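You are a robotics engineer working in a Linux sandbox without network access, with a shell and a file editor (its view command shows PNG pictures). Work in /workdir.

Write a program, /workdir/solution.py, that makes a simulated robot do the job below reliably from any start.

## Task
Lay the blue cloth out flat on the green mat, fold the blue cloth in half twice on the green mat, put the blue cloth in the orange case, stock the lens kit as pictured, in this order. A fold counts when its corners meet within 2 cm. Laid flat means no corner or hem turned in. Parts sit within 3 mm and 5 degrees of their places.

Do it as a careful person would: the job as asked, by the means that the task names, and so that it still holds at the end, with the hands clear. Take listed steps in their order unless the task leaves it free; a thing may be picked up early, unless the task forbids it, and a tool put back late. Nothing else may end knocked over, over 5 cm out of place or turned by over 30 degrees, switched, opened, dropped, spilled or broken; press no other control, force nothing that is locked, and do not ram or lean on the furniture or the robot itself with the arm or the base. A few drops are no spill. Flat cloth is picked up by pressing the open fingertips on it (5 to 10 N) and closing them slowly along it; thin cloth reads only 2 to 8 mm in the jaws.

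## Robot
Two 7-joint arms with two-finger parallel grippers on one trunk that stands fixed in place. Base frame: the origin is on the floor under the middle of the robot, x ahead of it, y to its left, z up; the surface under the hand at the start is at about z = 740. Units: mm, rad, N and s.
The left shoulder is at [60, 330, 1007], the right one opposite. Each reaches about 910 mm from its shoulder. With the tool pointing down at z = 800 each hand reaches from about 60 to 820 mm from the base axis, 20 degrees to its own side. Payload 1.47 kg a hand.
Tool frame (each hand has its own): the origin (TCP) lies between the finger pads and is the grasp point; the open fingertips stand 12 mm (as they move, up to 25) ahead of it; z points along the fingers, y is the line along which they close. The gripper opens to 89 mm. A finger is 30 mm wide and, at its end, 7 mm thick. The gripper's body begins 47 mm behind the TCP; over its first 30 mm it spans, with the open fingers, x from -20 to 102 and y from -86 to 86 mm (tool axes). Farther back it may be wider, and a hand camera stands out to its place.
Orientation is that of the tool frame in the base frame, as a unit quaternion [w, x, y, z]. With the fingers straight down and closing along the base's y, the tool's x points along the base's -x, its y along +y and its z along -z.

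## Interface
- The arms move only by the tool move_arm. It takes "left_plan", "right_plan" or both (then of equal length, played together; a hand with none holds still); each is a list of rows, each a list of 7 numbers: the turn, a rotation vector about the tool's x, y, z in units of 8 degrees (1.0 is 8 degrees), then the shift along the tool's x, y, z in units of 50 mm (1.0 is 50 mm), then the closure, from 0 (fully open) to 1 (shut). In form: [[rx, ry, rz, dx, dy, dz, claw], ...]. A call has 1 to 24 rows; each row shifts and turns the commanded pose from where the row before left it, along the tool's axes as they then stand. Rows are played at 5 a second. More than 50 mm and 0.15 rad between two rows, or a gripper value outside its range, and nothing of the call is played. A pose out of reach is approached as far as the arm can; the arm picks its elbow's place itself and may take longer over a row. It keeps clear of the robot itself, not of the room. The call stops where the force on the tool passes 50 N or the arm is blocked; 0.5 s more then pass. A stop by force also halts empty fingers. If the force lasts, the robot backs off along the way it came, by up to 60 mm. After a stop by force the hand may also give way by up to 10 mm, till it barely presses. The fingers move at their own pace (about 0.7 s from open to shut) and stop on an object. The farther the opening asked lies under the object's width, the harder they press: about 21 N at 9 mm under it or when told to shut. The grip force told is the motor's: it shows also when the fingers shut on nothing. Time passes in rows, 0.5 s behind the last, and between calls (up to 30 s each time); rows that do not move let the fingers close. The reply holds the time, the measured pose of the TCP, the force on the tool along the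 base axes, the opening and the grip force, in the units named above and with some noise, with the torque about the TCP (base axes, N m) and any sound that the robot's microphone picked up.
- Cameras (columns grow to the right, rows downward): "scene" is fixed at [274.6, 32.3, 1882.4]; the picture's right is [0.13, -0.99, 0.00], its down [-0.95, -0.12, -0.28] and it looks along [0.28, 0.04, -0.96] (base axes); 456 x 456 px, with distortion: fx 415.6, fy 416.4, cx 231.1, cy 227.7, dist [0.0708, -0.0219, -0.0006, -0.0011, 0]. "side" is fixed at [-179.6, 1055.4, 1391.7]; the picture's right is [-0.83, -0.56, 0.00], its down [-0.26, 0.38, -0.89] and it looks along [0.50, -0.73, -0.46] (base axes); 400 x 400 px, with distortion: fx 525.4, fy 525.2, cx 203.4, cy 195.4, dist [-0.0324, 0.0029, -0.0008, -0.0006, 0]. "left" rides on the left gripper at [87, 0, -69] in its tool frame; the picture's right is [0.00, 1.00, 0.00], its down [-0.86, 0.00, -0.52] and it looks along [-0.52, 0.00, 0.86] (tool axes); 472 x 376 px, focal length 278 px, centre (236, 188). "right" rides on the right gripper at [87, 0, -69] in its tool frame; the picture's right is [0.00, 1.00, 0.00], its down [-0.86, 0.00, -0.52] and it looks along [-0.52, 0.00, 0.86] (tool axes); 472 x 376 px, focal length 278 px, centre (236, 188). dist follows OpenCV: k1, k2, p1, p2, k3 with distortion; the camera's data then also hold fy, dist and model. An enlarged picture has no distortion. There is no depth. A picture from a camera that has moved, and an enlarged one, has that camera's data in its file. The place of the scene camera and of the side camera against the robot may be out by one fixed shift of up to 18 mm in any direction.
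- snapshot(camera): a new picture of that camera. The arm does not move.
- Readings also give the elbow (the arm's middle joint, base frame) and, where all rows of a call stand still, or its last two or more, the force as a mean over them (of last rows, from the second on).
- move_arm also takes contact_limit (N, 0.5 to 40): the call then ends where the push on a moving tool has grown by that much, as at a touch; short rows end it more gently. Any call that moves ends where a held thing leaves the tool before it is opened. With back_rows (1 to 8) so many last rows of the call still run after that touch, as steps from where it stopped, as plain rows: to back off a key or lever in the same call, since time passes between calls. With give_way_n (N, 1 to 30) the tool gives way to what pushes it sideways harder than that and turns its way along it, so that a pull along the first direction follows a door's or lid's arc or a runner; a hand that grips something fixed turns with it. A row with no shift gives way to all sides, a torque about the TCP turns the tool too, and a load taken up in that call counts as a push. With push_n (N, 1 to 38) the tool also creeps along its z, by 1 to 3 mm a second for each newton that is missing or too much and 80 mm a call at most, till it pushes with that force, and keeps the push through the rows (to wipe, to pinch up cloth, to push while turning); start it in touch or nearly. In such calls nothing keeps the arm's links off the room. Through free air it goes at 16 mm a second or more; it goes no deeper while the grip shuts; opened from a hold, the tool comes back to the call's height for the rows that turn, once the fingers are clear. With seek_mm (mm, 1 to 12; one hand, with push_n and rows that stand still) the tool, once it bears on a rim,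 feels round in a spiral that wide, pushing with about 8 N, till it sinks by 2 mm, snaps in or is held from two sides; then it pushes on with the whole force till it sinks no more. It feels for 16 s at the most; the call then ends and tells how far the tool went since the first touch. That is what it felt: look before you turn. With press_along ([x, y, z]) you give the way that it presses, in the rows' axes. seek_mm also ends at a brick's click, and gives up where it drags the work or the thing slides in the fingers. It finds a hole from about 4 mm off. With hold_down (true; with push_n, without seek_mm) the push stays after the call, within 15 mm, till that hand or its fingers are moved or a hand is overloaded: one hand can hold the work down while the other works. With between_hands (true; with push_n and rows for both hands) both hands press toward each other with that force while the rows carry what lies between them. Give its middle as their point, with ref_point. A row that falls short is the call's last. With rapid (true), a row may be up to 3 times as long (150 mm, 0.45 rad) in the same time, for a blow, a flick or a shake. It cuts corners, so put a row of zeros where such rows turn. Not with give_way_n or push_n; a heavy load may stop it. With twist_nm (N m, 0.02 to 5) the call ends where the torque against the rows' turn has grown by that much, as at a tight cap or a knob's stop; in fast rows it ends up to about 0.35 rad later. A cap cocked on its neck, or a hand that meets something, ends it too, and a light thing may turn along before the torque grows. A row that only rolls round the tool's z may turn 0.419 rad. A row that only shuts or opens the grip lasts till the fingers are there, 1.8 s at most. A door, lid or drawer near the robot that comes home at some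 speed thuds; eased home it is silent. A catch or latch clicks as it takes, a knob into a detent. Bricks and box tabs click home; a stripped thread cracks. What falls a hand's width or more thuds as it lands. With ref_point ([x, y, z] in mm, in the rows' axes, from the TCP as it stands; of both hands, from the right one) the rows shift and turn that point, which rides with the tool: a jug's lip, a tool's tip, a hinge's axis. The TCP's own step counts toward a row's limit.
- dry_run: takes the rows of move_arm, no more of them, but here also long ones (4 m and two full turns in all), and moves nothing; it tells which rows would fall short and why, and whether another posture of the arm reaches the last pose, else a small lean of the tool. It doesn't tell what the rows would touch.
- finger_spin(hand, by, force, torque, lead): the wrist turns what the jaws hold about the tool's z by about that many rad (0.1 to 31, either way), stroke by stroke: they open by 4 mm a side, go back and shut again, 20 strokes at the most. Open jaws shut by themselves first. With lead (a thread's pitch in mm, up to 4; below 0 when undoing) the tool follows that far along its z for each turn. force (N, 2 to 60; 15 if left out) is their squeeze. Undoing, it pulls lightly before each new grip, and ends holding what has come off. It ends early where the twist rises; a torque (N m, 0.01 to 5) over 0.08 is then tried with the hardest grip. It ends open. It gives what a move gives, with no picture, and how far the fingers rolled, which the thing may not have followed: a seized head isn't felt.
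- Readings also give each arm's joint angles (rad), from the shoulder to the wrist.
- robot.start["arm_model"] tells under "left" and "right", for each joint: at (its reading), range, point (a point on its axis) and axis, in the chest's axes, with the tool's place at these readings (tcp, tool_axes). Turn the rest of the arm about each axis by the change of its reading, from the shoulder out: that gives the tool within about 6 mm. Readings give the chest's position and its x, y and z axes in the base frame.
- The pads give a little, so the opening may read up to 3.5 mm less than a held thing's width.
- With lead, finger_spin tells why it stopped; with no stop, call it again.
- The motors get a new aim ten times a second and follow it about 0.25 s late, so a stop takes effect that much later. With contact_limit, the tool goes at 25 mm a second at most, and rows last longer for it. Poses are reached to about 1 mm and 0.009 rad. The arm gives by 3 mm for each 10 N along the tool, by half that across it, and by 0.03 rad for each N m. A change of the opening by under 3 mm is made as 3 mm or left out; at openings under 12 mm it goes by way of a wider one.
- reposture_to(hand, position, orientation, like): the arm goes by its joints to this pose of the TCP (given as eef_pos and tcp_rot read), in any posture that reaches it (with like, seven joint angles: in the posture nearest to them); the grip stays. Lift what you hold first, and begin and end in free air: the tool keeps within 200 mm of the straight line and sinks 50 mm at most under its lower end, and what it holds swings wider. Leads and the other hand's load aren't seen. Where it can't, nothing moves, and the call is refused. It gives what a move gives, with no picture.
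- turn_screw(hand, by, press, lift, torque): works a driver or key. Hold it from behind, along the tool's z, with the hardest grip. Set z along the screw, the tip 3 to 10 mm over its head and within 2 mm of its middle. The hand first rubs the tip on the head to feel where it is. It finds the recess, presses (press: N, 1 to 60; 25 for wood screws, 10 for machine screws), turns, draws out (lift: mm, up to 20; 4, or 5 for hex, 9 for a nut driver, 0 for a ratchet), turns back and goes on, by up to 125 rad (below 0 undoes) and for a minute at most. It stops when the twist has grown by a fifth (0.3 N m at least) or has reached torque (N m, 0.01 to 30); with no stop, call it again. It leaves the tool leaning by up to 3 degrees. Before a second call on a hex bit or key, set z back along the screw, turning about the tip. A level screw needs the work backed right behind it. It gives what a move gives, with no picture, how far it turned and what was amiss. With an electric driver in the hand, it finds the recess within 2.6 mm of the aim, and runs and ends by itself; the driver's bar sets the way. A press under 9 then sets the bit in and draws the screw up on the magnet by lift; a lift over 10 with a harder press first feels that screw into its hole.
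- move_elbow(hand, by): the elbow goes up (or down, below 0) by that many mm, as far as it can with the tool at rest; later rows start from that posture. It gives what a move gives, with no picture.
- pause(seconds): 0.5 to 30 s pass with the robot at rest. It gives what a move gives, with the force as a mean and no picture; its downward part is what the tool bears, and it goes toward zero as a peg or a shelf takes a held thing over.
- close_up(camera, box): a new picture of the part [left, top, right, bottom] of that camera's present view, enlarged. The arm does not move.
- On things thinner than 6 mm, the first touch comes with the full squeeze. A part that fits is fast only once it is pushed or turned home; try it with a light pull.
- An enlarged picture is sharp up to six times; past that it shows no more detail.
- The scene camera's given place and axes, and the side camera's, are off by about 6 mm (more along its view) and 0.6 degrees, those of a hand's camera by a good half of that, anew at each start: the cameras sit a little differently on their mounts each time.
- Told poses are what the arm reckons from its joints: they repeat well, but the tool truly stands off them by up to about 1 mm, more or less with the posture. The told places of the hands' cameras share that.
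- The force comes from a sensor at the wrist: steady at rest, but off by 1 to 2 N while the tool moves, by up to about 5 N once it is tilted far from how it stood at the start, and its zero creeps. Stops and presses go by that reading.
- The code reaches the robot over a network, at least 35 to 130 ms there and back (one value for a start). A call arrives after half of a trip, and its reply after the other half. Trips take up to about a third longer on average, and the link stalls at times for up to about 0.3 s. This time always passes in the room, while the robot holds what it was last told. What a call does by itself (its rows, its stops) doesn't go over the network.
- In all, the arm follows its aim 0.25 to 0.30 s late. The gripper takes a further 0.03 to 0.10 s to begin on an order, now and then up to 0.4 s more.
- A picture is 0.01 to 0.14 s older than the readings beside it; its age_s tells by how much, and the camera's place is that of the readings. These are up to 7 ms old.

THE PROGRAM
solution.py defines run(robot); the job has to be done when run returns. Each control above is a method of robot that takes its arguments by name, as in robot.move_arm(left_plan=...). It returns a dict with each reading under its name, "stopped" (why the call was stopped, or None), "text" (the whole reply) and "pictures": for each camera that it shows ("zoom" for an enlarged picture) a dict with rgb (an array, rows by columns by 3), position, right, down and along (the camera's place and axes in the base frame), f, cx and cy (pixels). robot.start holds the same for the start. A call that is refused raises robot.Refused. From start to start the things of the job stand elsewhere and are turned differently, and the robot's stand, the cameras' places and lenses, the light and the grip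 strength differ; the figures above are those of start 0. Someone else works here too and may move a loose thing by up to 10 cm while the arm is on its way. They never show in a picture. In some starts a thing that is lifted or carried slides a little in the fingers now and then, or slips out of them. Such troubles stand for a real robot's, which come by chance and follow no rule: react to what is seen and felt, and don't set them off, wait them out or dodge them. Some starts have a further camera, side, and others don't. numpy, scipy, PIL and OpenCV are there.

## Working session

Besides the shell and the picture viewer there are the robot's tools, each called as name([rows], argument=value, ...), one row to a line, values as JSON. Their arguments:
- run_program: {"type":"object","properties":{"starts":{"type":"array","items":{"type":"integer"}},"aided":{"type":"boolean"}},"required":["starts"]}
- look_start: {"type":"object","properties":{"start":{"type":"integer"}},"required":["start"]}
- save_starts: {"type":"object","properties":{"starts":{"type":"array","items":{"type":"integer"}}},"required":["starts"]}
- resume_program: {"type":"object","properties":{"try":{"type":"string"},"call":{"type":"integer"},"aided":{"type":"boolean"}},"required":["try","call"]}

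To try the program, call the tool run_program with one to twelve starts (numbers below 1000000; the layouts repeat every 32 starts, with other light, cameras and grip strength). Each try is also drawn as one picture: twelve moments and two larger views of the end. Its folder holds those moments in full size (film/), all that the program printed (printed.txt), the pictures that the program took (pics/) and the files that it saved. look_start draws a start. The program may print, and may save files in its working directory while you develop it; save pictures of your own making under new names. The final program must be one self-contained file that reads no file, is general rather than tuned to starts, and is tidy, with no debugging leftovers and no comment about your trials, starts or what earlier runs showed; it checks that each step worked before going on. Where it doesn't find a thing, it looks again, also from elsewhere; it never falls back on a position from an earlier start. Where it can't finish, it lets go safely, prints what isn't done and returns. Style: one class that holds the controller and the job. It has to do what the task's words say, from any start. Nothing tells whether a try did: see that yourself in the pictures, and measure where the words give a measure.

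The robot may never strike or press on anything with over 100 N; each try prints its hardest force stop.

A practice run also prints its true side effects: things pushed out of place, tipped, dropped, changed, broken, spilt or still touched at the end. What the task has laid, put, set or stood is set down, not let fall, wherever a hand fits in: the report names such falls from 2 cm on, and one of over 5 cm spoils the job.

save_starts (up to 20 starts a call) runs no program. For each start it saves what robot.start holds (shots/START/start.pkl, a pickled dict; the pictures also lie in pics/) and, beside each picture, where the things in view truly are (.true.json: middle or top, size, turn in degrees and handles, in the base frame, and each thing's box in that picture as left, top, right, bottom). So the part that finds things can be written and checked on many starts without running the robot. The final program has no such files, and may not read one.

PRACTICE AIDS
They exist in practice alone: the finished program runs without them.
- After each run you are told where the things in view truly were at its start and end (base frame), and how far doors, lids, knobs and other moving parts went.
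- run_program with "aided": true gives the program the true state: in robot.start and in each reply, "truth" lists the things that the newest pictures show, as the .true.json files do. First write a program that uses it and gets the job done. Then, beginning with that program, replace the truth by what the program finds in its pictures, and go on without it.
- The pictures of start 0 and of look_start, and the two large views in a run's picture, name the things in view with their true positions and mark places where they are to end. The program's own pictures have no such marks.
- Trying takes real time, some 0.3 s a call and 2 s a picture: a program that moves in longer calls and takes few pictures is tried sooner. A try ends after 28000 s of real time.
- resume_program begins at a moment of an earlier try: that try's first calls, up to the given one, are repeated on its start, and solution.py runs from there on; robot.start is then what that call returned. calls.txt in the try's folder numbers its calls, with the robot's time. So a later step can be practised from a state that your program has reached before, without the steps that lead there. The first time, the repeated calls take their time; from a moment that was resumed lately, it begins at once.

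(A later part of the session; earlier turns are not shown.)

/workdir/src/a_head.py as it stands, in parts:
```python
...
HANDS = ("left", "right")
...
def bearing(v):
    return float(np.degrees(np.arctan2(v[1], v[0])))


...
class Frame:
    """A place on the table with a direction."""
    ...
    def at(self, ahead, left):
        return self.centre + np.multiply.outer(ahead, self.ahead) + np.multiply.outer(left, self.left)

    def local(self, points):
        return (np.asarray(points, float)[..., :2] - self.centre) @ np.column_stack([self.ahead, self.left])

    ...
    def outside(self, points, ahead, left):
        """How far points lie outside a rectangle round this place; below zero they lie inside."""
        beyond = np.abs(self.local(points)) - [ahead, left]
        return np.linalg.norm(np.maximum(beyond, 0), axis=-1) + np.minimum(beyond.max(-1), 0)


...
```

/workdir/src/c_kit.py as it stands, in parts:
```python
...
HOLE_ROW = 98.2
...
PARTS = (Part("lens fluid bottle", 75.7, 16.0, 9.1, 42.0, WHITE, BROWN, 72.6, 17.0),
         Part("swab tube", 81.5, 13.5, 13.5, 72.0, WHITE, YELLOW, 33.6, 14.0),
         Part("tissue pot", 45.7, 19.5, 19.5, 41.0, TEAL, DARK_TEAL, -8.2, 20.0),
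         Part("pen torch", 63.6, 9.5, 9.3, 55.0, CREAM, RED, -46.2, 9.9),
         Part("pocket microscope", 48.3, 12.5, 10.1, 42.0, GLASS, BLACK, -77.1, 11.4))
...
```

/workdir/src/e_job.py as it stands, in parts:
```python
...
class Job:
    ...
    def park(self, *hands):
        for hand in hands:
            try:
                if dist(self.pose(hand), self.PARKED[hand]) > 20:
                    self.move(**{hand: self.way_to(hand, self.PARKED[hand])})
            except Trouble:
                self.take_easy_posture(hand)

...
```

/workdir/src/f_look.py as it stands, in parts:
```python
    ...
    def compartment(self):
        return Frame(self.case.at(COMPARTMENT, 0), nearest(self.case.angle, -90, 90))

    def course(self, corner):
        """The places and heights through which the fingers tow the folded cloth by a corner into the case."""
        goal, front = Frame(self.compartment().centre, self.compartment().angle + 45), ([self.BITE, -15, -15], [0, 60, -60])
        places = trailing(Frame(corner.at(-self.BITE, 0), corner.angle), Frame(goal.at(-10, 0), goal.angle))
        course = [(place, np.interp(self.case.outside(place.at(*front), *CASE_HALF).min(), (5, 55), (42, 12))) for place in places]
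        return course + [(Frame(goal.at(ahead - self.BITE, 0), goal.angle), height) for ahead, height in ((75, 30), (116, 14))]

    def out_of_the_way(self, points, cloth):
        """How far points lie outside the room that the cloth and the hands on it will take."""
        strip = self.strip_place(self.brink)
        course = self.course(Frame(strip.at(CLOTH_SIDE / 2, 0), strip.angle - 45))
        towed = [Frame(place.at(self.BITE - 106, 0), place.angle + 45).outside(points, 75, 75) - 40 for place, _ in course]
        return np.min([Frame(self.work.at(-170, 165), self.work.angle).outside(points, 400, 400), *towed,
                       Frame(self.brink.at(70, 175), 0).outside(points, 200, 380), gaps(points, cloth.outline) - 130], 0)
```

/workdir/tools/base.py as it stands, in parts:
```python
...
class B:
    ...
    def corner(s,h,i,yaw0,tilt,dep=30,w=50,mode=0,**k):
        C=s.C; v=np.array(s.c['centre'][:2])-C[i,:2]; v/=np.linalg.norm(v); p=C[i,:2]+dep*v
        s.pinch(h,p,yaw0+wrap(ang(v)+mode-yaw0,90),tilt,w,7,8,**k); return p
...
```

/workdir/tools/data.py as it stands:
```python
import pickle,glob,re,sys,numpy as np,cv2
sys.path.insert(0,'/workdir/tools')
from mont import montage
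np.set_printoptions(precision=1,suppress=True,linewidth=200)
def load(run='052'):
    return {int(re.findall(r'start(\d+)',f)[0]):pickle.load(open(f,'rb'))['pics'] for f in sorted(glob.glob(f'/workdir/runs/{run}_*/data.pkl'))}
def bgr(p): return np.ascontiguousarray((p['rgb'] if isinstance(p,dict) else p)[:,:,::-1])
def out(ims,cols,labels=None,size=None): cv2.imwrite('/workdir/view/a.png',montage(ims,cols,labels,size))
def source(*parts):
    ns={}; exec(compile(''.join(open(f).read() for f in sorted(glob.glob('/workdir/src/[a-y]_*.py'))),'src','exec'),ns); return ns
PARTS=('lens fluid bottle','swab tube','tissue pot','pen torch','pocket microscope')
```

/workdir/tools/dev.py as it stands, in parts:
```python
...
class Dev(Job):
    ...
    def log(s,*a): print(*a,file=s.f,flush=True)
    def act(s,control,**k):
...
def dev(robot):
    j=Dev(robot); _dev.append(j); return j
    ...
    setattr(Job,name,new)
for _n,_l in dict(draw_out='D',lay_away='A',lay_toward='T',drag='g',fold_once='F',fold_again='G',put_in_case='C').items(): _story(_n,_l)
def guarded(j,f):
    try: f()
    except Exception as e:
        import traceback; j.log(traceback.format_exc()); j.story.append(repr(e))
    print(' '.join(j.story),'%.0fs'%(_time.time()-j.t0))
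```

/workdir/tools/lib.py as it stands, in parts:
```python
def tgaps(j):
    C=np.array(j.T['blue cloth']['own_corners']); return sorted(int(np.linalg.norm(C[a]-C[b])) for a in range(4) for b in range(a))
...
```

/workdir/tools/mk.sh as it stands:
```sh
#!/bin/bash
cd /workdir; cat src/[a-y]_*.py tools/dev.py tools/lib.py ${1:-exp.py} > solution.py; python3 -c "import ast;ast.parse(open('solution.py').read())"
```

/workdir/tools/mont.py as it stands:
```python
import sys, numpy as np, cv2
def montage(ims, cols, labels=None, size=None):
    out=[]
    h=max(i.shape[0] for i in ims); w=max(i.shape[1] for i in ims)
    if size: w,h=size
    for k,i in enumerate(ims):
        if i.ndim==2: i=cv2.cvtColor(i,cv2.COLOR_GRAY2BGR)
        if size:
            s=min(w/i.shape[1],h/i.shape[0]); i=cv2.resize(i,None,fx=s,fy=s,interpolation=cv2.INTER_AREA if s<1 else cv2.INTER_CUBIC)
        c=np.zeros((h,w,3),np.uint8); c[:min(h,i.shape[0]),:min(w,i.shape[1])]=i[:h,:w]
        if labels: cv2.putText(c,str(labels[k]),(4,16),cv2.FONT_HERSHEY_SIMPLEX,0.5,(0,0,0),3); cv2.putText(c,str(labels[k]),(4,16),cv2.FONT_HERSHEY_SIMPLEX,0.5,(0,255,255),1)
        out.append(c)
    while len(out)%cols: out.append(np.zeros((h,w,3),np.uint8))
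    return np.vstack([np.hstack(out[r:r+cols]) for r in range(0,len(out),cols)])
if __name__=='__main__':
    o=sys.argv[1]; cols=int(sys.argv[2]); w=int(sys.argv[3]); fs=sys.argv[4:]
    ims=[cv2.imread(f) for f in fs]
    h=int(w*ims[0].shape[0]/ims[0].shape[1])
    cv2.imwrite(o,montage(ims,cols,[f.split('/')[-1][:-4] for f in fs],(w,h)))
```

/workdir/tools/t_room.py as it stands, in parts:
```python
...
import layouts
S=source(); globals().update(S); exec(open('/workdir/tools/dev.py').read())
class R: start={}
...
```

View /workdir/view/a.png

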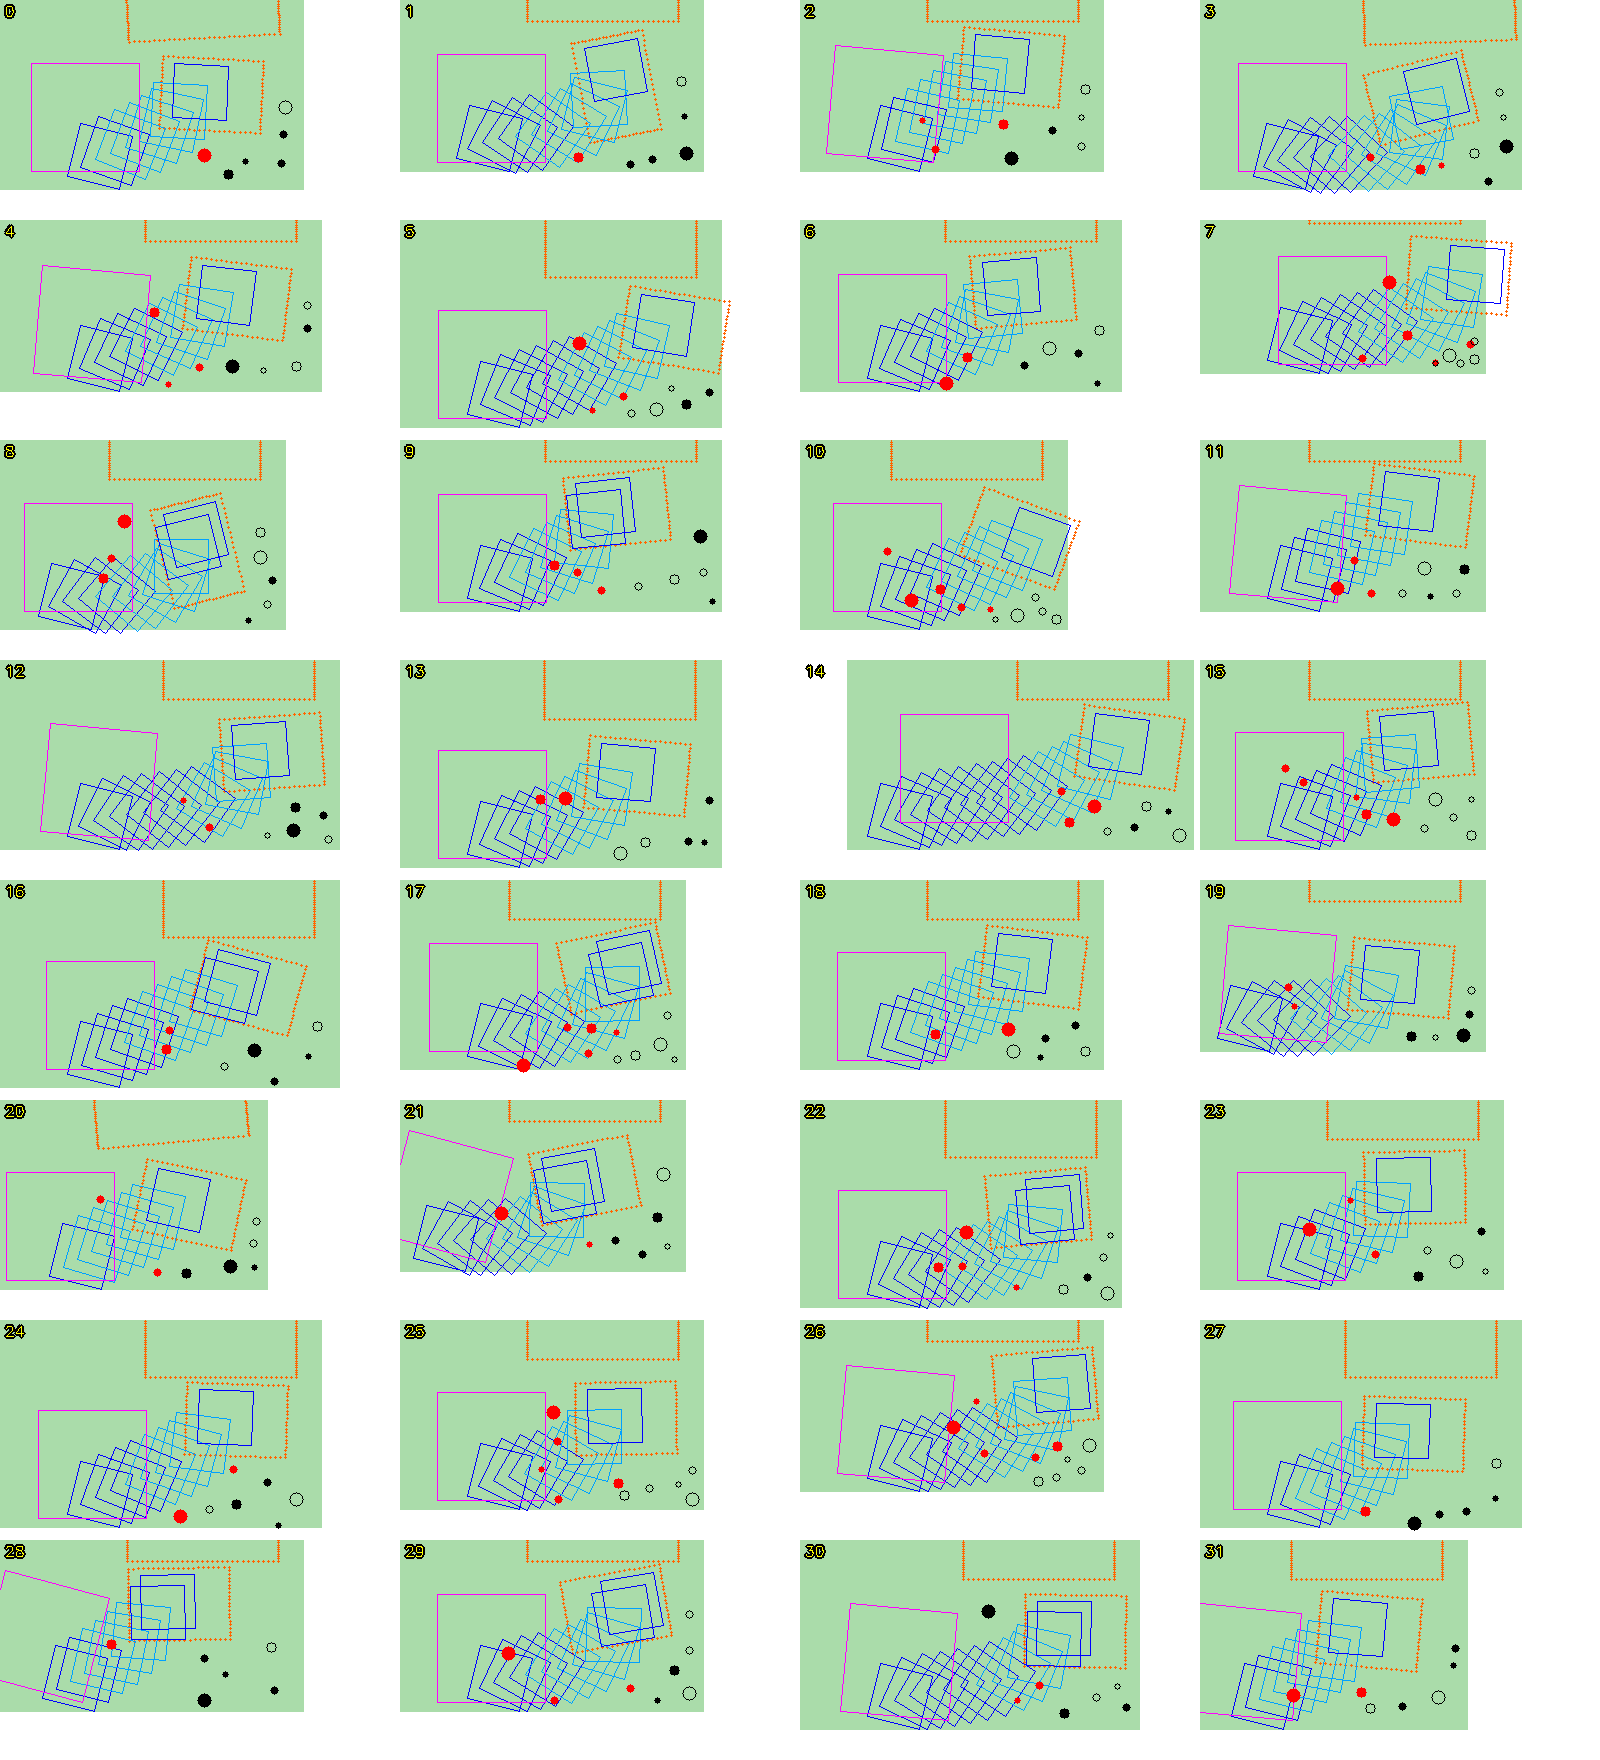

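```bash
cd /workdir; python3 - <<'P'
s=open('src/f_look.py').read()
s=s.replace('''        goal, front = Frame(self.compartment().centre, self.compartment().angle + 45), ([self.BITE, -15, -15], [0, 60, -60])
''','''        floor, front = self.compartment(), ([self.BITE, -15, -15], [0, 60, -60])
        goal = Frame(floor.centre, np.clip(bearing(floor.centre - corner.at(-150, 0)), floor.angle + 40, floor.angle + 50))
''').replace("outside(points, 75, 75) - 40 for","outside(points, 75, 75) - 33 for")
open('src/f_look.py','w').write(s)
s=open('tools/dev.py').read()
s=s.replace("put_in_case='C')","put_in_case='C',stand='m',seat='s')")
s+='''def verdict(j):
    j.park(*HANDS); j.act('snapshot',camera='scene'); c=j.T['lens kit case']; C=Frame(np.array(c['centre'][:2]),c['yaw'])
    R=[(np.round(C.local(j.T[p.name]['centre'])-[HOLE_ROW,p.hole]).astype(int).tolist(),int(j.T[p.name]['foot_top_z'][0]-740),j.T[p.name]['tilt']) for p in PARTS if p.name in j.T]; j.log('## parts',R)
    j.story.append('ok%d/%d gap%d t%d'%(sum(np.hypot(*a)<3.1 and z<7 and t<5 for a,z,t in R),len(R),tgaps(j)[-1],j.state['time']))
'''
open('tools/dev.py','w').write(s)
P
python3 tools/t_room.py
cat > exp.py <<'P'
def run(robot):
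    j=dev(robot); j.goes=14
    def f():
        j.run(); verdict(j)
    guarded(j,f)
P
tools/mk.sh
```

```text
[(0, 99), (1, 45), (2, 27), (3, 17), (3, 18), (3, 14), (2, 29), (3, -9), (3, 14), (2, 48), (5, -11), (3, 17), (2, 13), (2, 17), (3, 16), (5, 18), (2, 36), (5, 4), (2, 25), (2, 10), (2, 7), (1, 65), (4, 7), (3, 21), (2, 30), (4, 7), (5, 2), (1, 48), (1, 67), (2, 14), (2, 10), (1, 49)] 2.53125
```

run_program(starts=[0,1,2,3,5,7,8,10,16,24,27,31], aided=true)

```text
start 0: the program ran to its end; ended at 763 s after 279 calls; force stops 0; side effects: none; picture: runs/077_start0/film.png
truly, at the start (base frame, mm): blue cloth middle [642.0, 220.0, 762.0], its own corners [[654.0, 307.0, 742.0], [592.0, 231.0, 741.0], [580.0, 141.0, 741.0], [684.0, 220.0, 741.0]], 19% lying open; green mat top [675.0, 55.0, 740.0], turned 90.0 degrees; orange case top [632.0, -132.0, 744.0], turned 87.0 degrees; lens kit case middle [629.0, -170.0, 754.0], turned -93.0 degrees; lens fluid bottle middle [407.0, -216.0, 778.0], turned -12.0 degrees; swab tube middle [437.0, -364.0, 781.0], turned 64.0 degrees; tissue pot middle [460.0, -151.0, 763.0], turned -72.0 degrees; pen torch middle [444.0, -263.0, 772.0], turned -169.0 degrees; pocket microscope middle [520.0, -369.0, 764.0], turned -96.0 degrees; leaflet middle [883.0, -145.0, 873.0], turned -87.0 degrees; guide frame middle [585.0, -670.0, 745.0], turned -94.0 degrees
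truly, at the end (base frame, mm): blue cloth middle [554.0, 259.0, 753.0], its own corners [[453.0, 271.0, 741.0], [536.0, 416.0, 761.0], [580.0, 269.0, 741.0], [532.0, 84.0, 741.0]], 54% lying open; green mat top [675.0, 55.0, 740.0], turned 90.0 degrees; orange case top [632.0, -132.0, 744.0], turned 87.0 degrees; lens kit case middle [629.0, -170.0, 754.0], turned -93.0 degrees; lens fluid bottle middle [407.0, -216.0, 778.0], turned -12.0 degrees; swab tube middle [437.0, -364.0, 781.0], turned 64.0 degrees; tissue pot middle [460.0, -151.0, 763.0], turned -72.0 degrees; pen torch middle [444.0, -263.0, 772.0], turned -169.0 degrees; pocket microscope middle [520.0, -369.0, 764.0], turned -96.0 degrees; burnt lens middle [735.0, 690.0, 755.0], turned 90.0 degrees; lens coaster middle [735.0, 690.0, 743.0], turned -90.0 degrees; leaflet middle [883.0, -145.0, 873.0], turned -87.0 degrees
19 D A 34 A 38 ! 38 A 45 A 41 D 28 D A 33 D ! 34 D ! 31 D 40 D ! 38 D ! 37 D A 39 D ! Trouble('the cloth did not get folded and into the case') 1612s

start 1: the program ran to its end; ended at 923 s after 340 calls; force stops 0; side effects: none; picture: runs/077_start1/film.png
truly, at the start (base frame, mm): blue cloth middle [667.0, 159.0, 758.0], its own corners [[616.0, 245.0, 743.0], [616.0, 148.0, 741.0], [625.0, 71.0, 741.0], [737.0, 159.0, 741.0]], 23% lying open; green mat top [725.0, 55.0, 740.0], turned 90.0 degrees; orange case top [689.0, -176.0, 744.0], turned 11.0 degrees; lens kit case middle [652.0, -183.0, 754.0], turned -169.0 degrees; lens fluid bottle middle [456.0, -77.0, 778.0], turned 133.0 degrees; swab tube middle [435.0, -222.0, 781.0], turned -139.0 degrees; tissue pot middle [466.0, -377.0, 763.0], turned -12.0 degrees; pen torch middle [570.0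, -372.0, 772.0], turned -39.0 degrees; pocket microscope middle [450.0, -284.0, 764.0], turned 52.0 degrees
truly, at the end (base frame, mm): blue cloth middle [615.0, 151.0, 742.0], its own corners [[474.0, 2.0, 753.0], [747.0, 23.0, 741.0], [758.0, 299.0, 741.0], [471.0, 294.0, 741.0]], 98% lying open; green mat top [725.0, 55.0, 740.0], turned 90.0 degrees; orange case top [689.0, -176.0, 744.0], turned 11.0 degrees; lens kit case middle [652.0, -183.0, 754.0], turned -169.0 degrees; lens fluid bottle middle [658.0, -369.0, 778.0], turned 127.0 degrees; swab tube middle [435.0, -222.0, 781.0], turned -139.0 degrees; tissue pot middle [466.0, -377.0, 763.0], turned -12.0 degrees; pen torch middle [570.0, -372.0, 772.0], turned -39.0 degrees; pocket microscope middle [450.0, -284.0, 764.0], turned 52.0 degrees; leaflet middle [929.0, -151.0, 873.0], turned -91.0 degrees; burnt lens middle [785.0, 690.0, 755.0], turned 90.0 degrees; lens coaster middle [785.0, 690.0, 743.0], turned -90.0 degrees
m 23 D A 45 D A 44 A 31 D A 49 D A 60 D A 51 D A 46 D A 85 T 78 g 96 A 84 g 95 g 97 T 80 g 97 A 86 g 98 g Trouble('the cloth did not get folded and into the case') 1820s

start 2: the program ran to its end; ended at 1001 s after 387 calls; force stops 0; side effects: none; picture: runs/077_start2/film.png
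truly, at the start (base frame, mm): blue cloth middle [650.0, 222.0, 756.0], its own corners [[658.0, 323.0, 746.0], [609.0, 248.0, 745.0], [552.0, 143.0, 741.0], [714.0, 196.0, 741.0]], 26% lying open; green mat top [725.0, 55.0, 740.0], turned 90.0 degrees; orange case top [708.0, -130.0, 744.0], turned 85.0 degrees; lens kit case middle [705.0, -169.0, 754.0], turned -95.0 degrees; lens fluid bottle middle [546.0, -146.0, 778.0], turned -130.0 degrees; swab tube middle [529.0, -282.0, 781.0], turned -174.0 degrees; tissue pot middle [451.0, -170.0, 763.0], turned -98.0 degrees; pen torch middle [557.0, 79.0, 772.0], turned 45.0 degrees; pocket microscope middle [477.0, 42.0, 764.0], turned -80.0 degrees
truly, at the end (base frame, mm): blue cloth middle [680.0, 231.0, 745.0], its own corners [[681.0, 398.0, 741.0], [558.0, 235.0, 754.0], [670.0, 36.0, 741.0], [627.0, 207.0, 741.0]], 46% lying open; green mat top [725.0, 55.0, 740.0], turned 90.0 degrees; orange case top [708.0, -130.0, 744.0], turned 85.0 degrees; lens kit case middle [705.0, -169.0, 754.0], turned -95.0 degrees; lens fluid bottle middle [639.0, -379.0, 778.0], turned -156.0 degrees; swab tube middle [529.0, -282.0, 781.0], turned -174.0 degrees; tissue pot middle [451.0, -170.0, 763.0], turned -98.0 degrees; pen torch middle [559.0, -368.0, 772.0], turned 1.0 degrees; pocket microscope middle [478.0, -358.0, 764.0], turned -126.0 degrees; leaflet middle [937.0, -113.0, 873.0], turned -89.0 degrees; burnt lens middle [785.0, 690.0, 755.0], turned 90.0 degrees; lens coaster middle [785.0, 690.0, 743.0], turned -90.0 degrees
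m m m 26 D A 35 D A 46 A 46 D 23 D A 46 D A 41 D A 49 D A 48 D 36 D A 39 D ! 36 D A 43 D A 45 D A Trouble('the cloth did not get folded and into the case') 2162s

start 3: the program ran to its end; ended at 549 s after 286 calls; force stops 0; side effects: none; picture: runs/077_start3/film.png
truly, at the start (base frame, mm): blue cloth middle [603.0, 183.0, 760.0], its own corners [[572.0, 281.0, 741.0], [543.0, 202.0, 748.0], [561.0, 60.0, 741.0], [706.0, 171.0, 741.0]], 28% lying open; green mat top [675.0, 5.0, 740.0], turned 90.0 degrees; orange case top [629.0, -233.0, 744.0], turned -76.0 degrees; lens kit case middle [620.0, -196.0, 754.0], turned 104.0 degrees; lens fluid bottle middle [422.0, -195.0, 778.0], turned -108.0 degrees; swab tube middle [456.0, -56.0, 781.0], turned 177.0 degrees; tissue pot middle [485.0, -434.0, 763.0], turned 15.0 degrees; pen torch middle [434.0, -254.0, 772.0], turned -166.0 degrees; pocket microscope middle [389.0, -382.0, 764.0], turned 64.0 degrees; leaflet middle [871.0, -247.0, 873.0], turned -88.0 degrees
truly, at the end (base frame, mm): blue cloth middle [612.0, -242.0, 748.0], its own corners [[537.0, -190.0, 749.0], [540.0, -193.0, 750.0], [521.0, -198.0, 758.0], [522.0, -201.0, 760.0]], 28% lying open; green mat top [675.0, 5.0, 740.0], turned 90.0 degrees; orange case top [629.0, -233.0, 744.0], turned -76.0 degrees; lens kit case middle [620.0, -196.0, 754.0], turned 104.0 degrees; lens fluid bottle middle [525.0, -118.0, 782.0], turned -140.0 degrees; swab tube middle [564.0, -109.0, 785.0], turned -165.0 degrees; tissue pot middle [604.0, -98.0, 767.0], turned 41.0 degrees; pen torch middle [642.0, -89.0, 776.0], turned -165.0 degrees; pocket microscope middle [672.0, -83.0, 768.0], turned 89.0 degrees
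m m m 28 D A 76 A 88 T 85 g 99 F [10] G [[7]] C [[22]] s s s s s ok5/5 gap22 t549 979s

start 5: the program ran to its end; ended at 961 s after 368 calls; force stops 0; side effects: none; picture: runs/077_start5/film.png
truly, at the start (base frame, mm): blue cloth middle [560.0, 102.0, 763.0], its own corners [[509.0, 191.0, 744.0], [515.0, 95.0, 740.0], [576.0, -18.0, 741.0], [629.0, 146.0, 740.0]], 26% lying open; green mat top [625.0, 5.0, 740.0], turned 90.0 degrees; orange case top [594.0, -306.0, 744.0], turned 81.0 degrees; lens kit case middle [588.0, -344.0, 754.0], turned -99.0 degrees; lens fluid bottle middle [379.0, -378.0, 778.0], turned -163.0 degrees; swab tube middle [401.0, -202.0, 781.0], turned -69.0 degrees; tissue pot middle [550.0, -80.0, 763.0], turned 4.0 degrees; pen torch middle [362.0, -118.0, 772.0], turned -86.0 degrees; pocket microscope middle [414.0, -442.0, 764.0], turned 95.0 degrees
truly, at the end (base frame, mm): blue cloth middle [623.0, 201.0, 749.0], its own corners [[671.0, 353.0, 753.0], [574.0, 166.0, 740.0], [566.0, 53.0, 746.0], [564.0, 175.0, 763.0]], 28% lying open; green mat top [625.0, 5.0, 740.0], turned 90.0 degrees; orange case top [594.0, -306.0, 744.0], turned 81.0 degrees; lens kit case middle [588.0, -344.0, 754.0], turned -99.0 degrees; lens fluid bottle middle [379.0, -378.0, 778.0], turned -163.0 degrees; swab tube middle [350.0, -208.0, 781.0], turned -67.0 degrees; tissue pot middle [370.0, -288.0, 763.0], turned -16.0 degrees; pen torch middle [350.0, -438.0, 772.0], turned -142.0 degrees; pocket microscope middle [414.0, -442.0, 764.0], turned 95.0 degrees; burnt lens middle [685.0, 640.0, 755.0], turned 90.0 degrees; lens coaster middle [685.0, 640.0, 743.0], turned -90.0 degrees; leaflet middle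 [842.0, -180.0, 873.0], turned -91.0 degrees
m m m 26 A 19 D A 45 A 94 T 84 g 99 F [5] G [[23]] C [[11]] [17] D A 56 D A 49 D A 70 D A 34 D A 56 D A Trouble('the cloth did not get folded and into the case') 1992s

start 7: the program ran to its end; ended at 992 s after 382 calls; force stops 0; side effects: none; picture: runs/077_start7/film.png
truly, at the start (base frame, mm): blue cloth middle [741.0, 313.0, 760.0], its own corners [[676.0, 399.0, 741.0], [698.0, 289.0, 741.0], [721.0, 180.0, 741.0], [765.0, 347.0, 741.0]], 24% lying open; green mat top [775.0, 105.0, 740.0], turned 90.0 degrees; orange case top [735.0, -340.0, 744.0], turned -94.0 degrees; lens kit case middle [738.0, -301.0, 754.0], turned 86.0 degrees; lens fluid bottle middle [572.0, -157.0, 778.0], turned -170.0 degrees; swab tube middle [508.0, -32.0, 781.0], turned -102.0 degrees; tissue pot middle [720.0, -107.0, 763.0], turned 33.0 degrees; pen torch middle [496.0, -235.0, 772.0], turned -123.0 degrees; pocket microscope middle [548.0, -332.0, 764.0], turned 32.0 degrees; guide frame middle [685.0, -620.0, 745.0], turned -94.0 degrees
truly, at the end (base frame, mm): blue cloth middle [633.0, 173.0, 757.0], its own corners [[573.0, 105.0, 742.0], [598.0, 289.0, 757.0], [651.0, 88.0, 742.0], [615.0, 98.0, 742.0]], 26% lying open; green mat top [775.0, 105.0, 740.0], turned 90.0 degrees; orange case top [735.0, -340.0, 744.0], turned -94.0 degrees; lens kit case middle [738.0, -301.0, 754.0], turned 86.0 degrees; lens fluid bottle middle [490.0, -191.0, 778.0], turned -110.0 degrees; swab tube middle [499.0, -299.0, 781.0], turned -132.0 degrees; tissue pot middle [489.0, -351.0, 763.0], turned 21.0 degrees; pen torch middle [496.0, -235.0, 772.0], turned -123.0 degrees; pocket microscope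 middle [548.0, -332.0, 764.0], turned 32.0 degrees; leaflet middle [978.0, -142.0, 873.0], turned -86.0 degrees
m m m 24 D A ! 26 D A ! 26 D 26 D ! 27 D A ! 24 D ! 41 D A 43 D A ! 24 D 27 D 22 D A 37 D ! 44 D A ! 33 D ! Trouble('the cloth did not get folded and into the case') 2212s

start 8: the program ran to its end; ended at 819 s after 331 calls; force stops 0; side effects: none; picture: runs/077_start8/film.png
truly, at the start (base frame, mm): blue cloth middle [614.0, 302.0, 763.0], its own corners [[580.0, 386.0, 746.0], [586.0, 288.0, 741.0], [628.0, 192.0, 741.0], [672.0, 336.0, 742.0]], 20% lying open; green mat top [675.0, 105.0, 740.0], turned 90.0 degrees; orange case top [621.0, -122.0, 744.0], turned 14.0 degrees; lens kit case middle [584.0, -131.0, 754.0], turned -166.0 degrees; lens fluid bottle middle [507.0, 131.0, 778.0], turned 107.0 degrees; swab tube middle [502.0, -338.0, 781.0], turned 110.0 degrees; tissue pot middle [665.0, 73.0, 763.0], turned 145.0 degrees; pen torch middle [391.0, -272.0, 772.0], turned 51.0 degrees; pocket microscope middle [564.0, 107.0, 764.0], turned 151.0 degrees
truly, at the end (base frame, mm): blue cloth middle [502.0, 346.0, 755.0], its own corners [[571.0, 264.0, 753.0], [554.0, 314.0, 757.0], [561.0, 430.0, 767.0], [436.0, 252.0, 742.0]], 30% lying open; green mat top [675.0, 105.0, 740.0], turned 90.0 degrees; orange case top [621.0, -122.0, 744.0], turned 14.0 degrees; lens kit case middle [584.0, -131.0, 754.0], turned -166.0 degrees; lens fluid bottle middle [630.0, -309.0, 778.0], turned 84.0 degrees; swab tube middle [502.0, -338.0, 781.0], turned 110.0 degrees; tissue pot middle [560.0, -308.0, 763.0], turned 114.0 degrees; pen torch middle [391.0, -272.0, 772.0], turned 51.0 degrees; pocket microscope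 middle [421.0, -328.0, 764.0], turned 99.0 degrees; burnt lens middle [735.0, 740.0, 755.0], turned 90.0 degrees; lens coaster middle [735.0, 740.0, 743.0], turned -90.0 degrees
m m m 20 D A 56 D A 63 D ! 36 D ! 39 D ! 37 D ! 31 D ! 28 D ! 34 D ! 36 D ! 35 D ! 38 D 40 D ! 42 D ! Trouble('the cloth did not get folded and into the case') 1502s

start 10: the program ran to its end; ended at 659 s after 330 calls; force stops 0; side effects: none; picture: runs/077_start10/film.png
truly, at the start (base frame, mm): blue cloth middle [644.0, 365.0, 760.0], its own corners [[626.0, 452.0, 743.0], [592.0, 360.0, 742.0], [576.0, 297.0, 741.0], [697.0, 345.0, 741.0]], 21% lying open; green mat top [675.0, 155.0, 740.0], turned 90.0 degrees; orange case top [606.0, -228.0, 744.0], turned -110.0 degrees; lens kit case middle [619.0, -192.0, 754.0], turned 70.0 degrees; lens fluid bottle middle [477.0, 29.0, 778.0], turned -90.0 degrees; swab tube middle [584.0, 174.0, 781.0], turned -170.0 degrees; tissue pot middle [447.0, 108.0, 763.0], turned -30.0 degrees; pen torch middle [422.0, -111.0, 772.0], turned 33.0 degrees; pocket microscope middle [427.0, -30.0, 764.0], turned -100.0 degrees
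truly, at the end (base frame, mm): blue cloth middle [602.0, -227.0, 748.0], its own corners [[558.0, -136.0, 745.0], [570.0, -142.0, 752.0], [569.0, -140.0, 747.0], [557.0, -137.0, 747.0]], 25% lying open; green mat top [675.0, 155.0, 740.0], turned 90.0 degrees; orange case top [606.0, -228.0, 744.0], turned -110.0 degrees; lens kit case middle [619.0, -192.0, 754.0], turned 70.0 degrees; lens fluid bottle middle [583.0, -75.0, 782.0], turned -152.0 degrees; swab tube middle [621.0, -88.0, 785.0], turned -155.0 degrees; tissue pot middle [660.0, -102.0, 767.0], turned -80.0 degrees; pen torch middle [695.0, -115.0, 776.0], turned 30.0 degrees; pocket microscope middle [724.0, -125.0, 768.0], turned -149.0 degrees; guide frame middle [585.0, -570.0, 745.0], turned -94.0 degrees
m m m m m 21 D A 57 A 75 A 87 T 87 g 98 F [8] G [[9]] C [[15]] s s s s s ok5/5 gap15 t658 1081s

start 16: the program ran to its end; ended at 689 s after 262 calls; force stops 0; side effects: none; picture: runs/077_start16/film.png
truly, at the start (base frame, mm): blue cloth middle [537.0, 112.0, 763.0], its own corners [[501.0, 178.0, 744.0], [521.0, 82.0, 741.0], [555.0, 9.0, 741.0], [568.0, 148.0, 741.0]], 19% lying open; green mat top [625.0, -45.0, 740.0], turned 90.0 degrees; orange case top [602.0, -233.0, 744.0], turned 75.0 degrees; lens kit case middle [592.0, -271.0, 754.0], turned -105.0 degrees; lens fluid bottle middle [421.0, -45.0, 778.0], turned 14.0 degrees; swab tube middle [332.0, -345.0, 781.0], turned -49.0 degrees; tissue pot middle [420.0, -290.0, 763.0], turned -5.0 degrees; pen torch middle [402.0, -439.0, 772.0], turned 120.0 degrees; pocket microscope middle [475.0, -54.0, 764.0], turned 115.0 degrees; guide frame middle [535.0, -770.0, 745.0], turned -94.0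 degrees
truly, at the end (base frame, mm): blue cloth middle [516.0, 146.0, 742.0], its own corners [[663.0, 291.0, 744.0], [384.0, 279.0, 741.0], [372.0, 0.0, 748.0], [658.0, -1.0, 741.0]], 97% lying open; green mat top [625.0, -45.0, 740.0], turned 90.0 degrees; orange case top [602.0, -233.0, 744.0], turned 75.0 degrees; lens kit case middle [592.0, -271.0, 754.0], turned -105.0 degrees; lens fluid bottle middle [480.0, -468.0, 778.0], turned -43.0 degrees; swab tube middle [332.0, -345.0, 781.0], turned -49.0 degrees; tissue pot middle [420.0, -290.0, 763.0], turned -5.0 degrees; pen torch middle [402.0, -439.0, 772.0], turned 120.0 degrees; pocket microscope middle [380.0, -198.0, 764.0], turned 124.0 degrees; leaflet middle [839.0, -250.0, 873.0], turned -90.0 degrees; burnt lens middle [685.0, 590.0, 755.0], turned 90.0 degrees; lens coaster middle [685.0, 590.0, 743.0], turned -90.0 degrees
m m 19 D A ! 25 D A 50 D A 46 A 79 T 81 g 100 A 87 g 99 T 80 g 80 A 86 g 98 T 84 g ! Trouble('the left hand did not get to [636. 265. 895.]') 1308s

start 24: the program ran to its end; ended at 546 s after 285 calls; force stops 0; side effects: none; picture: runs/077_start24/film.png
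truly, at the start (base frame, mm): blue cloth middle [605.0, 192.0, 761.0], its own corners [[596.0, 299.0, 741.0], [548.0, 212.0, 748.0], [547.0, 111.0, 741.0], [642.0, 128.0, 761.0]], 20% lying open; green mat top [625.0, 5.0, 740.0], turned 90.0 degrees; orange case top [616.0, -200.0, 744.0], turned 88.0 degrees; lens kit case middle [614.0, -239.0, 754.0], turned -92.0 degrees; lens fluid bottle middle [379.0, -240.0, 778.0], turned 46.0 degrees; swab tube middle [442.0, -325.0, 781.0], turned -116.0 degrees; tissue pot middle [346.0, -82.0, 763.0], turned 156.0 degrees; pen torch middle [322.0, -355.0, 772.0], turned -50.0 degrees; pocket microscope middle [478.0, -231.0, 764.0], turned 80.0 degrees
truly, at the end (base frame, mm): blue cloth middle [603.0, -194.0, 747.0], its own corners [[540.0, -115.0, 748.0], [535.0, -131.0, 747.0], [539.0, -129.0, 748.0], [531.0, -118.0, 746.0]], 26% lying open; green mat top [625.0, 5.0, 740.0], turned 90.0 degrees; orange case top [616.0, -200.0, 744.0], turned 88.0 degrees; lens kit case middle [614.0, -239.0, 754.0], turned -92.0 degrees; lens fluid bottle middle [685.0, -340.0, 782.0], turned 29.0 degrees; swab tube middle [644.0, -336.0, 785.0], turned -117.0 degrees; tissue pot middle [602.0, -336.0, 767.0], turned 99.0 degrees; pen torch middle [566.0, -336.0, 776.0], turned -44.0 degrees; pocket microscope middle [534.0, -335.0, 768.0], turned 76.0 degrees; burnt lens middle [685.0, 640.0, 755.0], turned 90.0 degrees
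! m m 20 D A 69 A 88 T 81 g 100 F [11] G [[16]] C [[16]] s s s s s ok5/5 gap16 t545 992s

start 27: the program ran to its end; ended at 584 s after 322 calls; force stops 0; side effects: none; picture: runs/077_start27/film.png
truly, at the start (base frame, mm): blue cloth middle [551.0, 151.0, 758.0], its own corners [[564.0, 241.0, 747.0], [516.0, 172.0, 741.0], [492.0, 75.0, 741.0], [607.0, 137.0, 742.0]], 19% lying open; green mat top [625.0, 5.0, 740.0], turned 90.0 degrees; orange case top [577.0, -137.0, 744.0], turned 88.0 degrees; lens kit case middle [576.0, -176.0, 754.0], turned -92.0 degrees; lens fluid bottle middle [361.0, -43.0, 778.0], turned 4.0 degrees; swab tube middle [361.0, -321.0, 781.0], turned 7.0 degrees; tissue pot middle [328.0, -178.0, 763.0], turned 110.0 degrees; pen torch middle [397.0, -402.0, 772.0], turned -165.0 degrees; pocket microscope middle [352.0, -246.0, 764.0], turned -90.0 degrees
truly, at the end (base frame, mm): blue cloth middle [563.0, -139.0, 749.0], its own corners [[483.0, -68.0, 753.0], [505.0, -78.0, 751.0], [500.0, -78.0, 747.0], [485.0, -69.0, 753.0]], 27% lying open; green mat top [625.0, 5.0, 740.0], turned 90.0 degrees; orange case top [577.0, -137.0, 744.0], turned 88.0 degrees; lens kit case middle [576.0, -176.0, 754.0], turned -92.0 degrees; lens fluid bottle middle [646.0, -275.0, 782.0], turned -46.0 degrees; swab tube middle [607.0, -275.0, 785.0], turned 7.0 degrees; tissue pot middle [566.0, -272.0, 767.0], turned 49.0 degrees; pen torch middle [526.0, -272.0, 776.0], turned -156.0 degrees; pocket microscope middle [381.0, -323.0, 752.0], turned -154.0 degrees
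! m 19 D A 41 A 80 T 86 g 100 F [7] G [[10]] C [[24]] s s s s s ! s ! s ! s ! Trouble('Stocking the pocket microscope did not work') 980s

start 31: the program ran to its end; ended at 742 s after 288 calls; force stops 0; side effects: none; picture: runs/077_start31/film.png
truly, at the start (base frame, mm): blue cloth middle [684.0, 369.0, 757.0], its own corners [[659.0, 464.0, 741.0], [616.0, 379.0, 741.0], [622.0, 276.0, 741.0], [772.0, 348.0, 741.0]], 30% lying open; green mat top [675.0, 155.0, 740.0], turned 90.0 degrees; orange case top [643.0, -14.0, 744.0], turned 85.0 degrees; lens kit case middle [639.0, -52.0, 754.0], turned -95.0 degrees; lens fluid bottle middle [468.0, -31.0, 778.0], turned -93.0 degrees; swab tube middle [431.0, -144.0, 781.0], turned 143.0 degrees; tissue pot middle [460.0, 159.0, 763.0], turned 14.0 degrees; pen torch middle [545.0, -286.0, 772.0], turned -119.0 degrees; pocket microscope middle [591.0, -293.0, 764.0], turned -14.0 degrees
truly, at the end (base frame, mm): blue cloth middle [536.0, 297.0, 741.0], its own corners [[679.0, 152.0, 749.0], [388.0, 152.0, 741.0], [393.0, 446.0, 748.0], [684.0, 440.0, 742.0]], 99% lying open; green mat top [675.0, 155.0, 740.0], turned 90.0 degrees; orange case top [643.0, -14.0, 744.0], turned 85.0 degrees; lens kit case middle [639.0, -52.0, 754.0], turned -95.0 degrees; lens fluid bottle middle [468.0, -31.0, 778.0], turned -93.0 degrees; swab tube middle [431.0, -144.0, 781.0], turned 143.0 degrees; tissue pot middle [447.0, -250.0, 763.0], turned -25.0 degrees; pen torch middle [545.0, -286.0, 772.0], turned -119.0 degrees; pocket microscope middle [591.0, -293.0, 764.0], turned -14.0 degrees; leaflet middle [888.0, -65.0, 873.0], turned -87.0 degrees
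m 30 D A 75 A 81 T 86 g 98 A 81 g 97 g 95 T 88 g 99 A 79 g 94 g 95 T 88 g 100 A 85 g 97 g 95 T 89 g 99 F ! 99 F ! Trouble('the cloth did not get folded and into the case') 1210s
```

```bash
cd /workdir; for s in 0 2 5 7 8 16 24 27 31; do echo == $s; grep -h TELL runs/077_start$s/log.txt | cut -c9-110 | sort | uniq -c; done; python3 - <<'P'
import sys,glob,re; sys.path.insert(0,'tools')
from mont import *
ims=[];L=[]
for s in (0,2,7,8):
    fs=sorted(glob.glob(f'runs/077_start{s}/v[0-9]*.jpg'))[1:17]
    for f in fs: ims.append(cv2.imread(f)); L.append(str(s)+':'+f.split('/')[-1][4:-4])
cv2.imwrite('view/a.png',montage(ims,8,L,(230,230)))
P
```

```text
== 0
      1 Handling the cloth: stopped in row 2 (right hand): the held thing left the tool; the commanded pose is
      1 Handling the cloth: the right hand did not get to [525. 245. 807.].
      1 Handling the cloth: the right hand did not get to [585. 207. 808.].
      1 Handling the cloth: the right hand did not get to [598. 153. 807.].
      1 Handling the cloth: the right hand did not get to [601. 188. 807.].
      1 Handling the cloth: the right hand did not get to [631. 197. 807.].
== 2
      1 Handling the cloth: the right hand did not get to [649. 215. 807.].
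== 5
== 7
      1 Handling the cloth: the right hand did not get to [651. 106. 808.].
      1 Handling the cloth: the right hand did not get to [684.  67. 807.].
      1 Handling the cloth: the right hand did not get to [686.  86. 807.].
      1 Handling the cloth: the right hand did not get to [708. 105. 807.].
      4 Handling the cloth: the right hand did not get to [760. -46. 777.].
      1 Handling the cloth: the right hand did not get to [760. -47. 777.].
== 8
      1 Handling the cloth: the right hand did not get to [438. 292. 807.].
      1 Handling the cloth: the right hand did not get to [450. 279. 807.].
      1 Handling the cloth: the right hand did not get to [473. 182. 807.].
      1 Handling the cloth: the right hand did not get to [475. 258. 807.].
      1 Handling the cloth: the right hand did not get to [505. 208. 807.].
      1 Handling the cloth: the right hand did not get to [513. 219. 807.].
      1 Handling the cloth: the right hand did not get to [538. 232. 807.].
      1 Handling the cloth: the right hand did not get to [558. 223. 808.].
      1 Handling the cloth: the right hand did not get to [562. 251. 808.].
      1 Handling the cloth: the right hand did not get to [576. 194. 807.].
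      1 Handling the cloth: the right hand did not get to [637. 248. 807.].
== 16
      1 Handling the cloth: stopped in row 14 (left hand): the held thing left the tool; the commanded pose is
      1 Handling the cloth: the left hand did not get to [636. 265. 895.].
== 24
      1 Moving the tissue pot aside: the tissue pot is not in the fingers.
== 27
      1 Moving the lens fluid bottle aside: stopped in row 5 (right hand): the held thing left the tool; the c
      1 Stocking the pocket microscope: the pocket microscope is not in the fingers.
      3 Stocking the pocket microscope: the pocket microscope is not to be seen.
== 31
      2 Handling the cloth: the cloth does not lie where it did.
```

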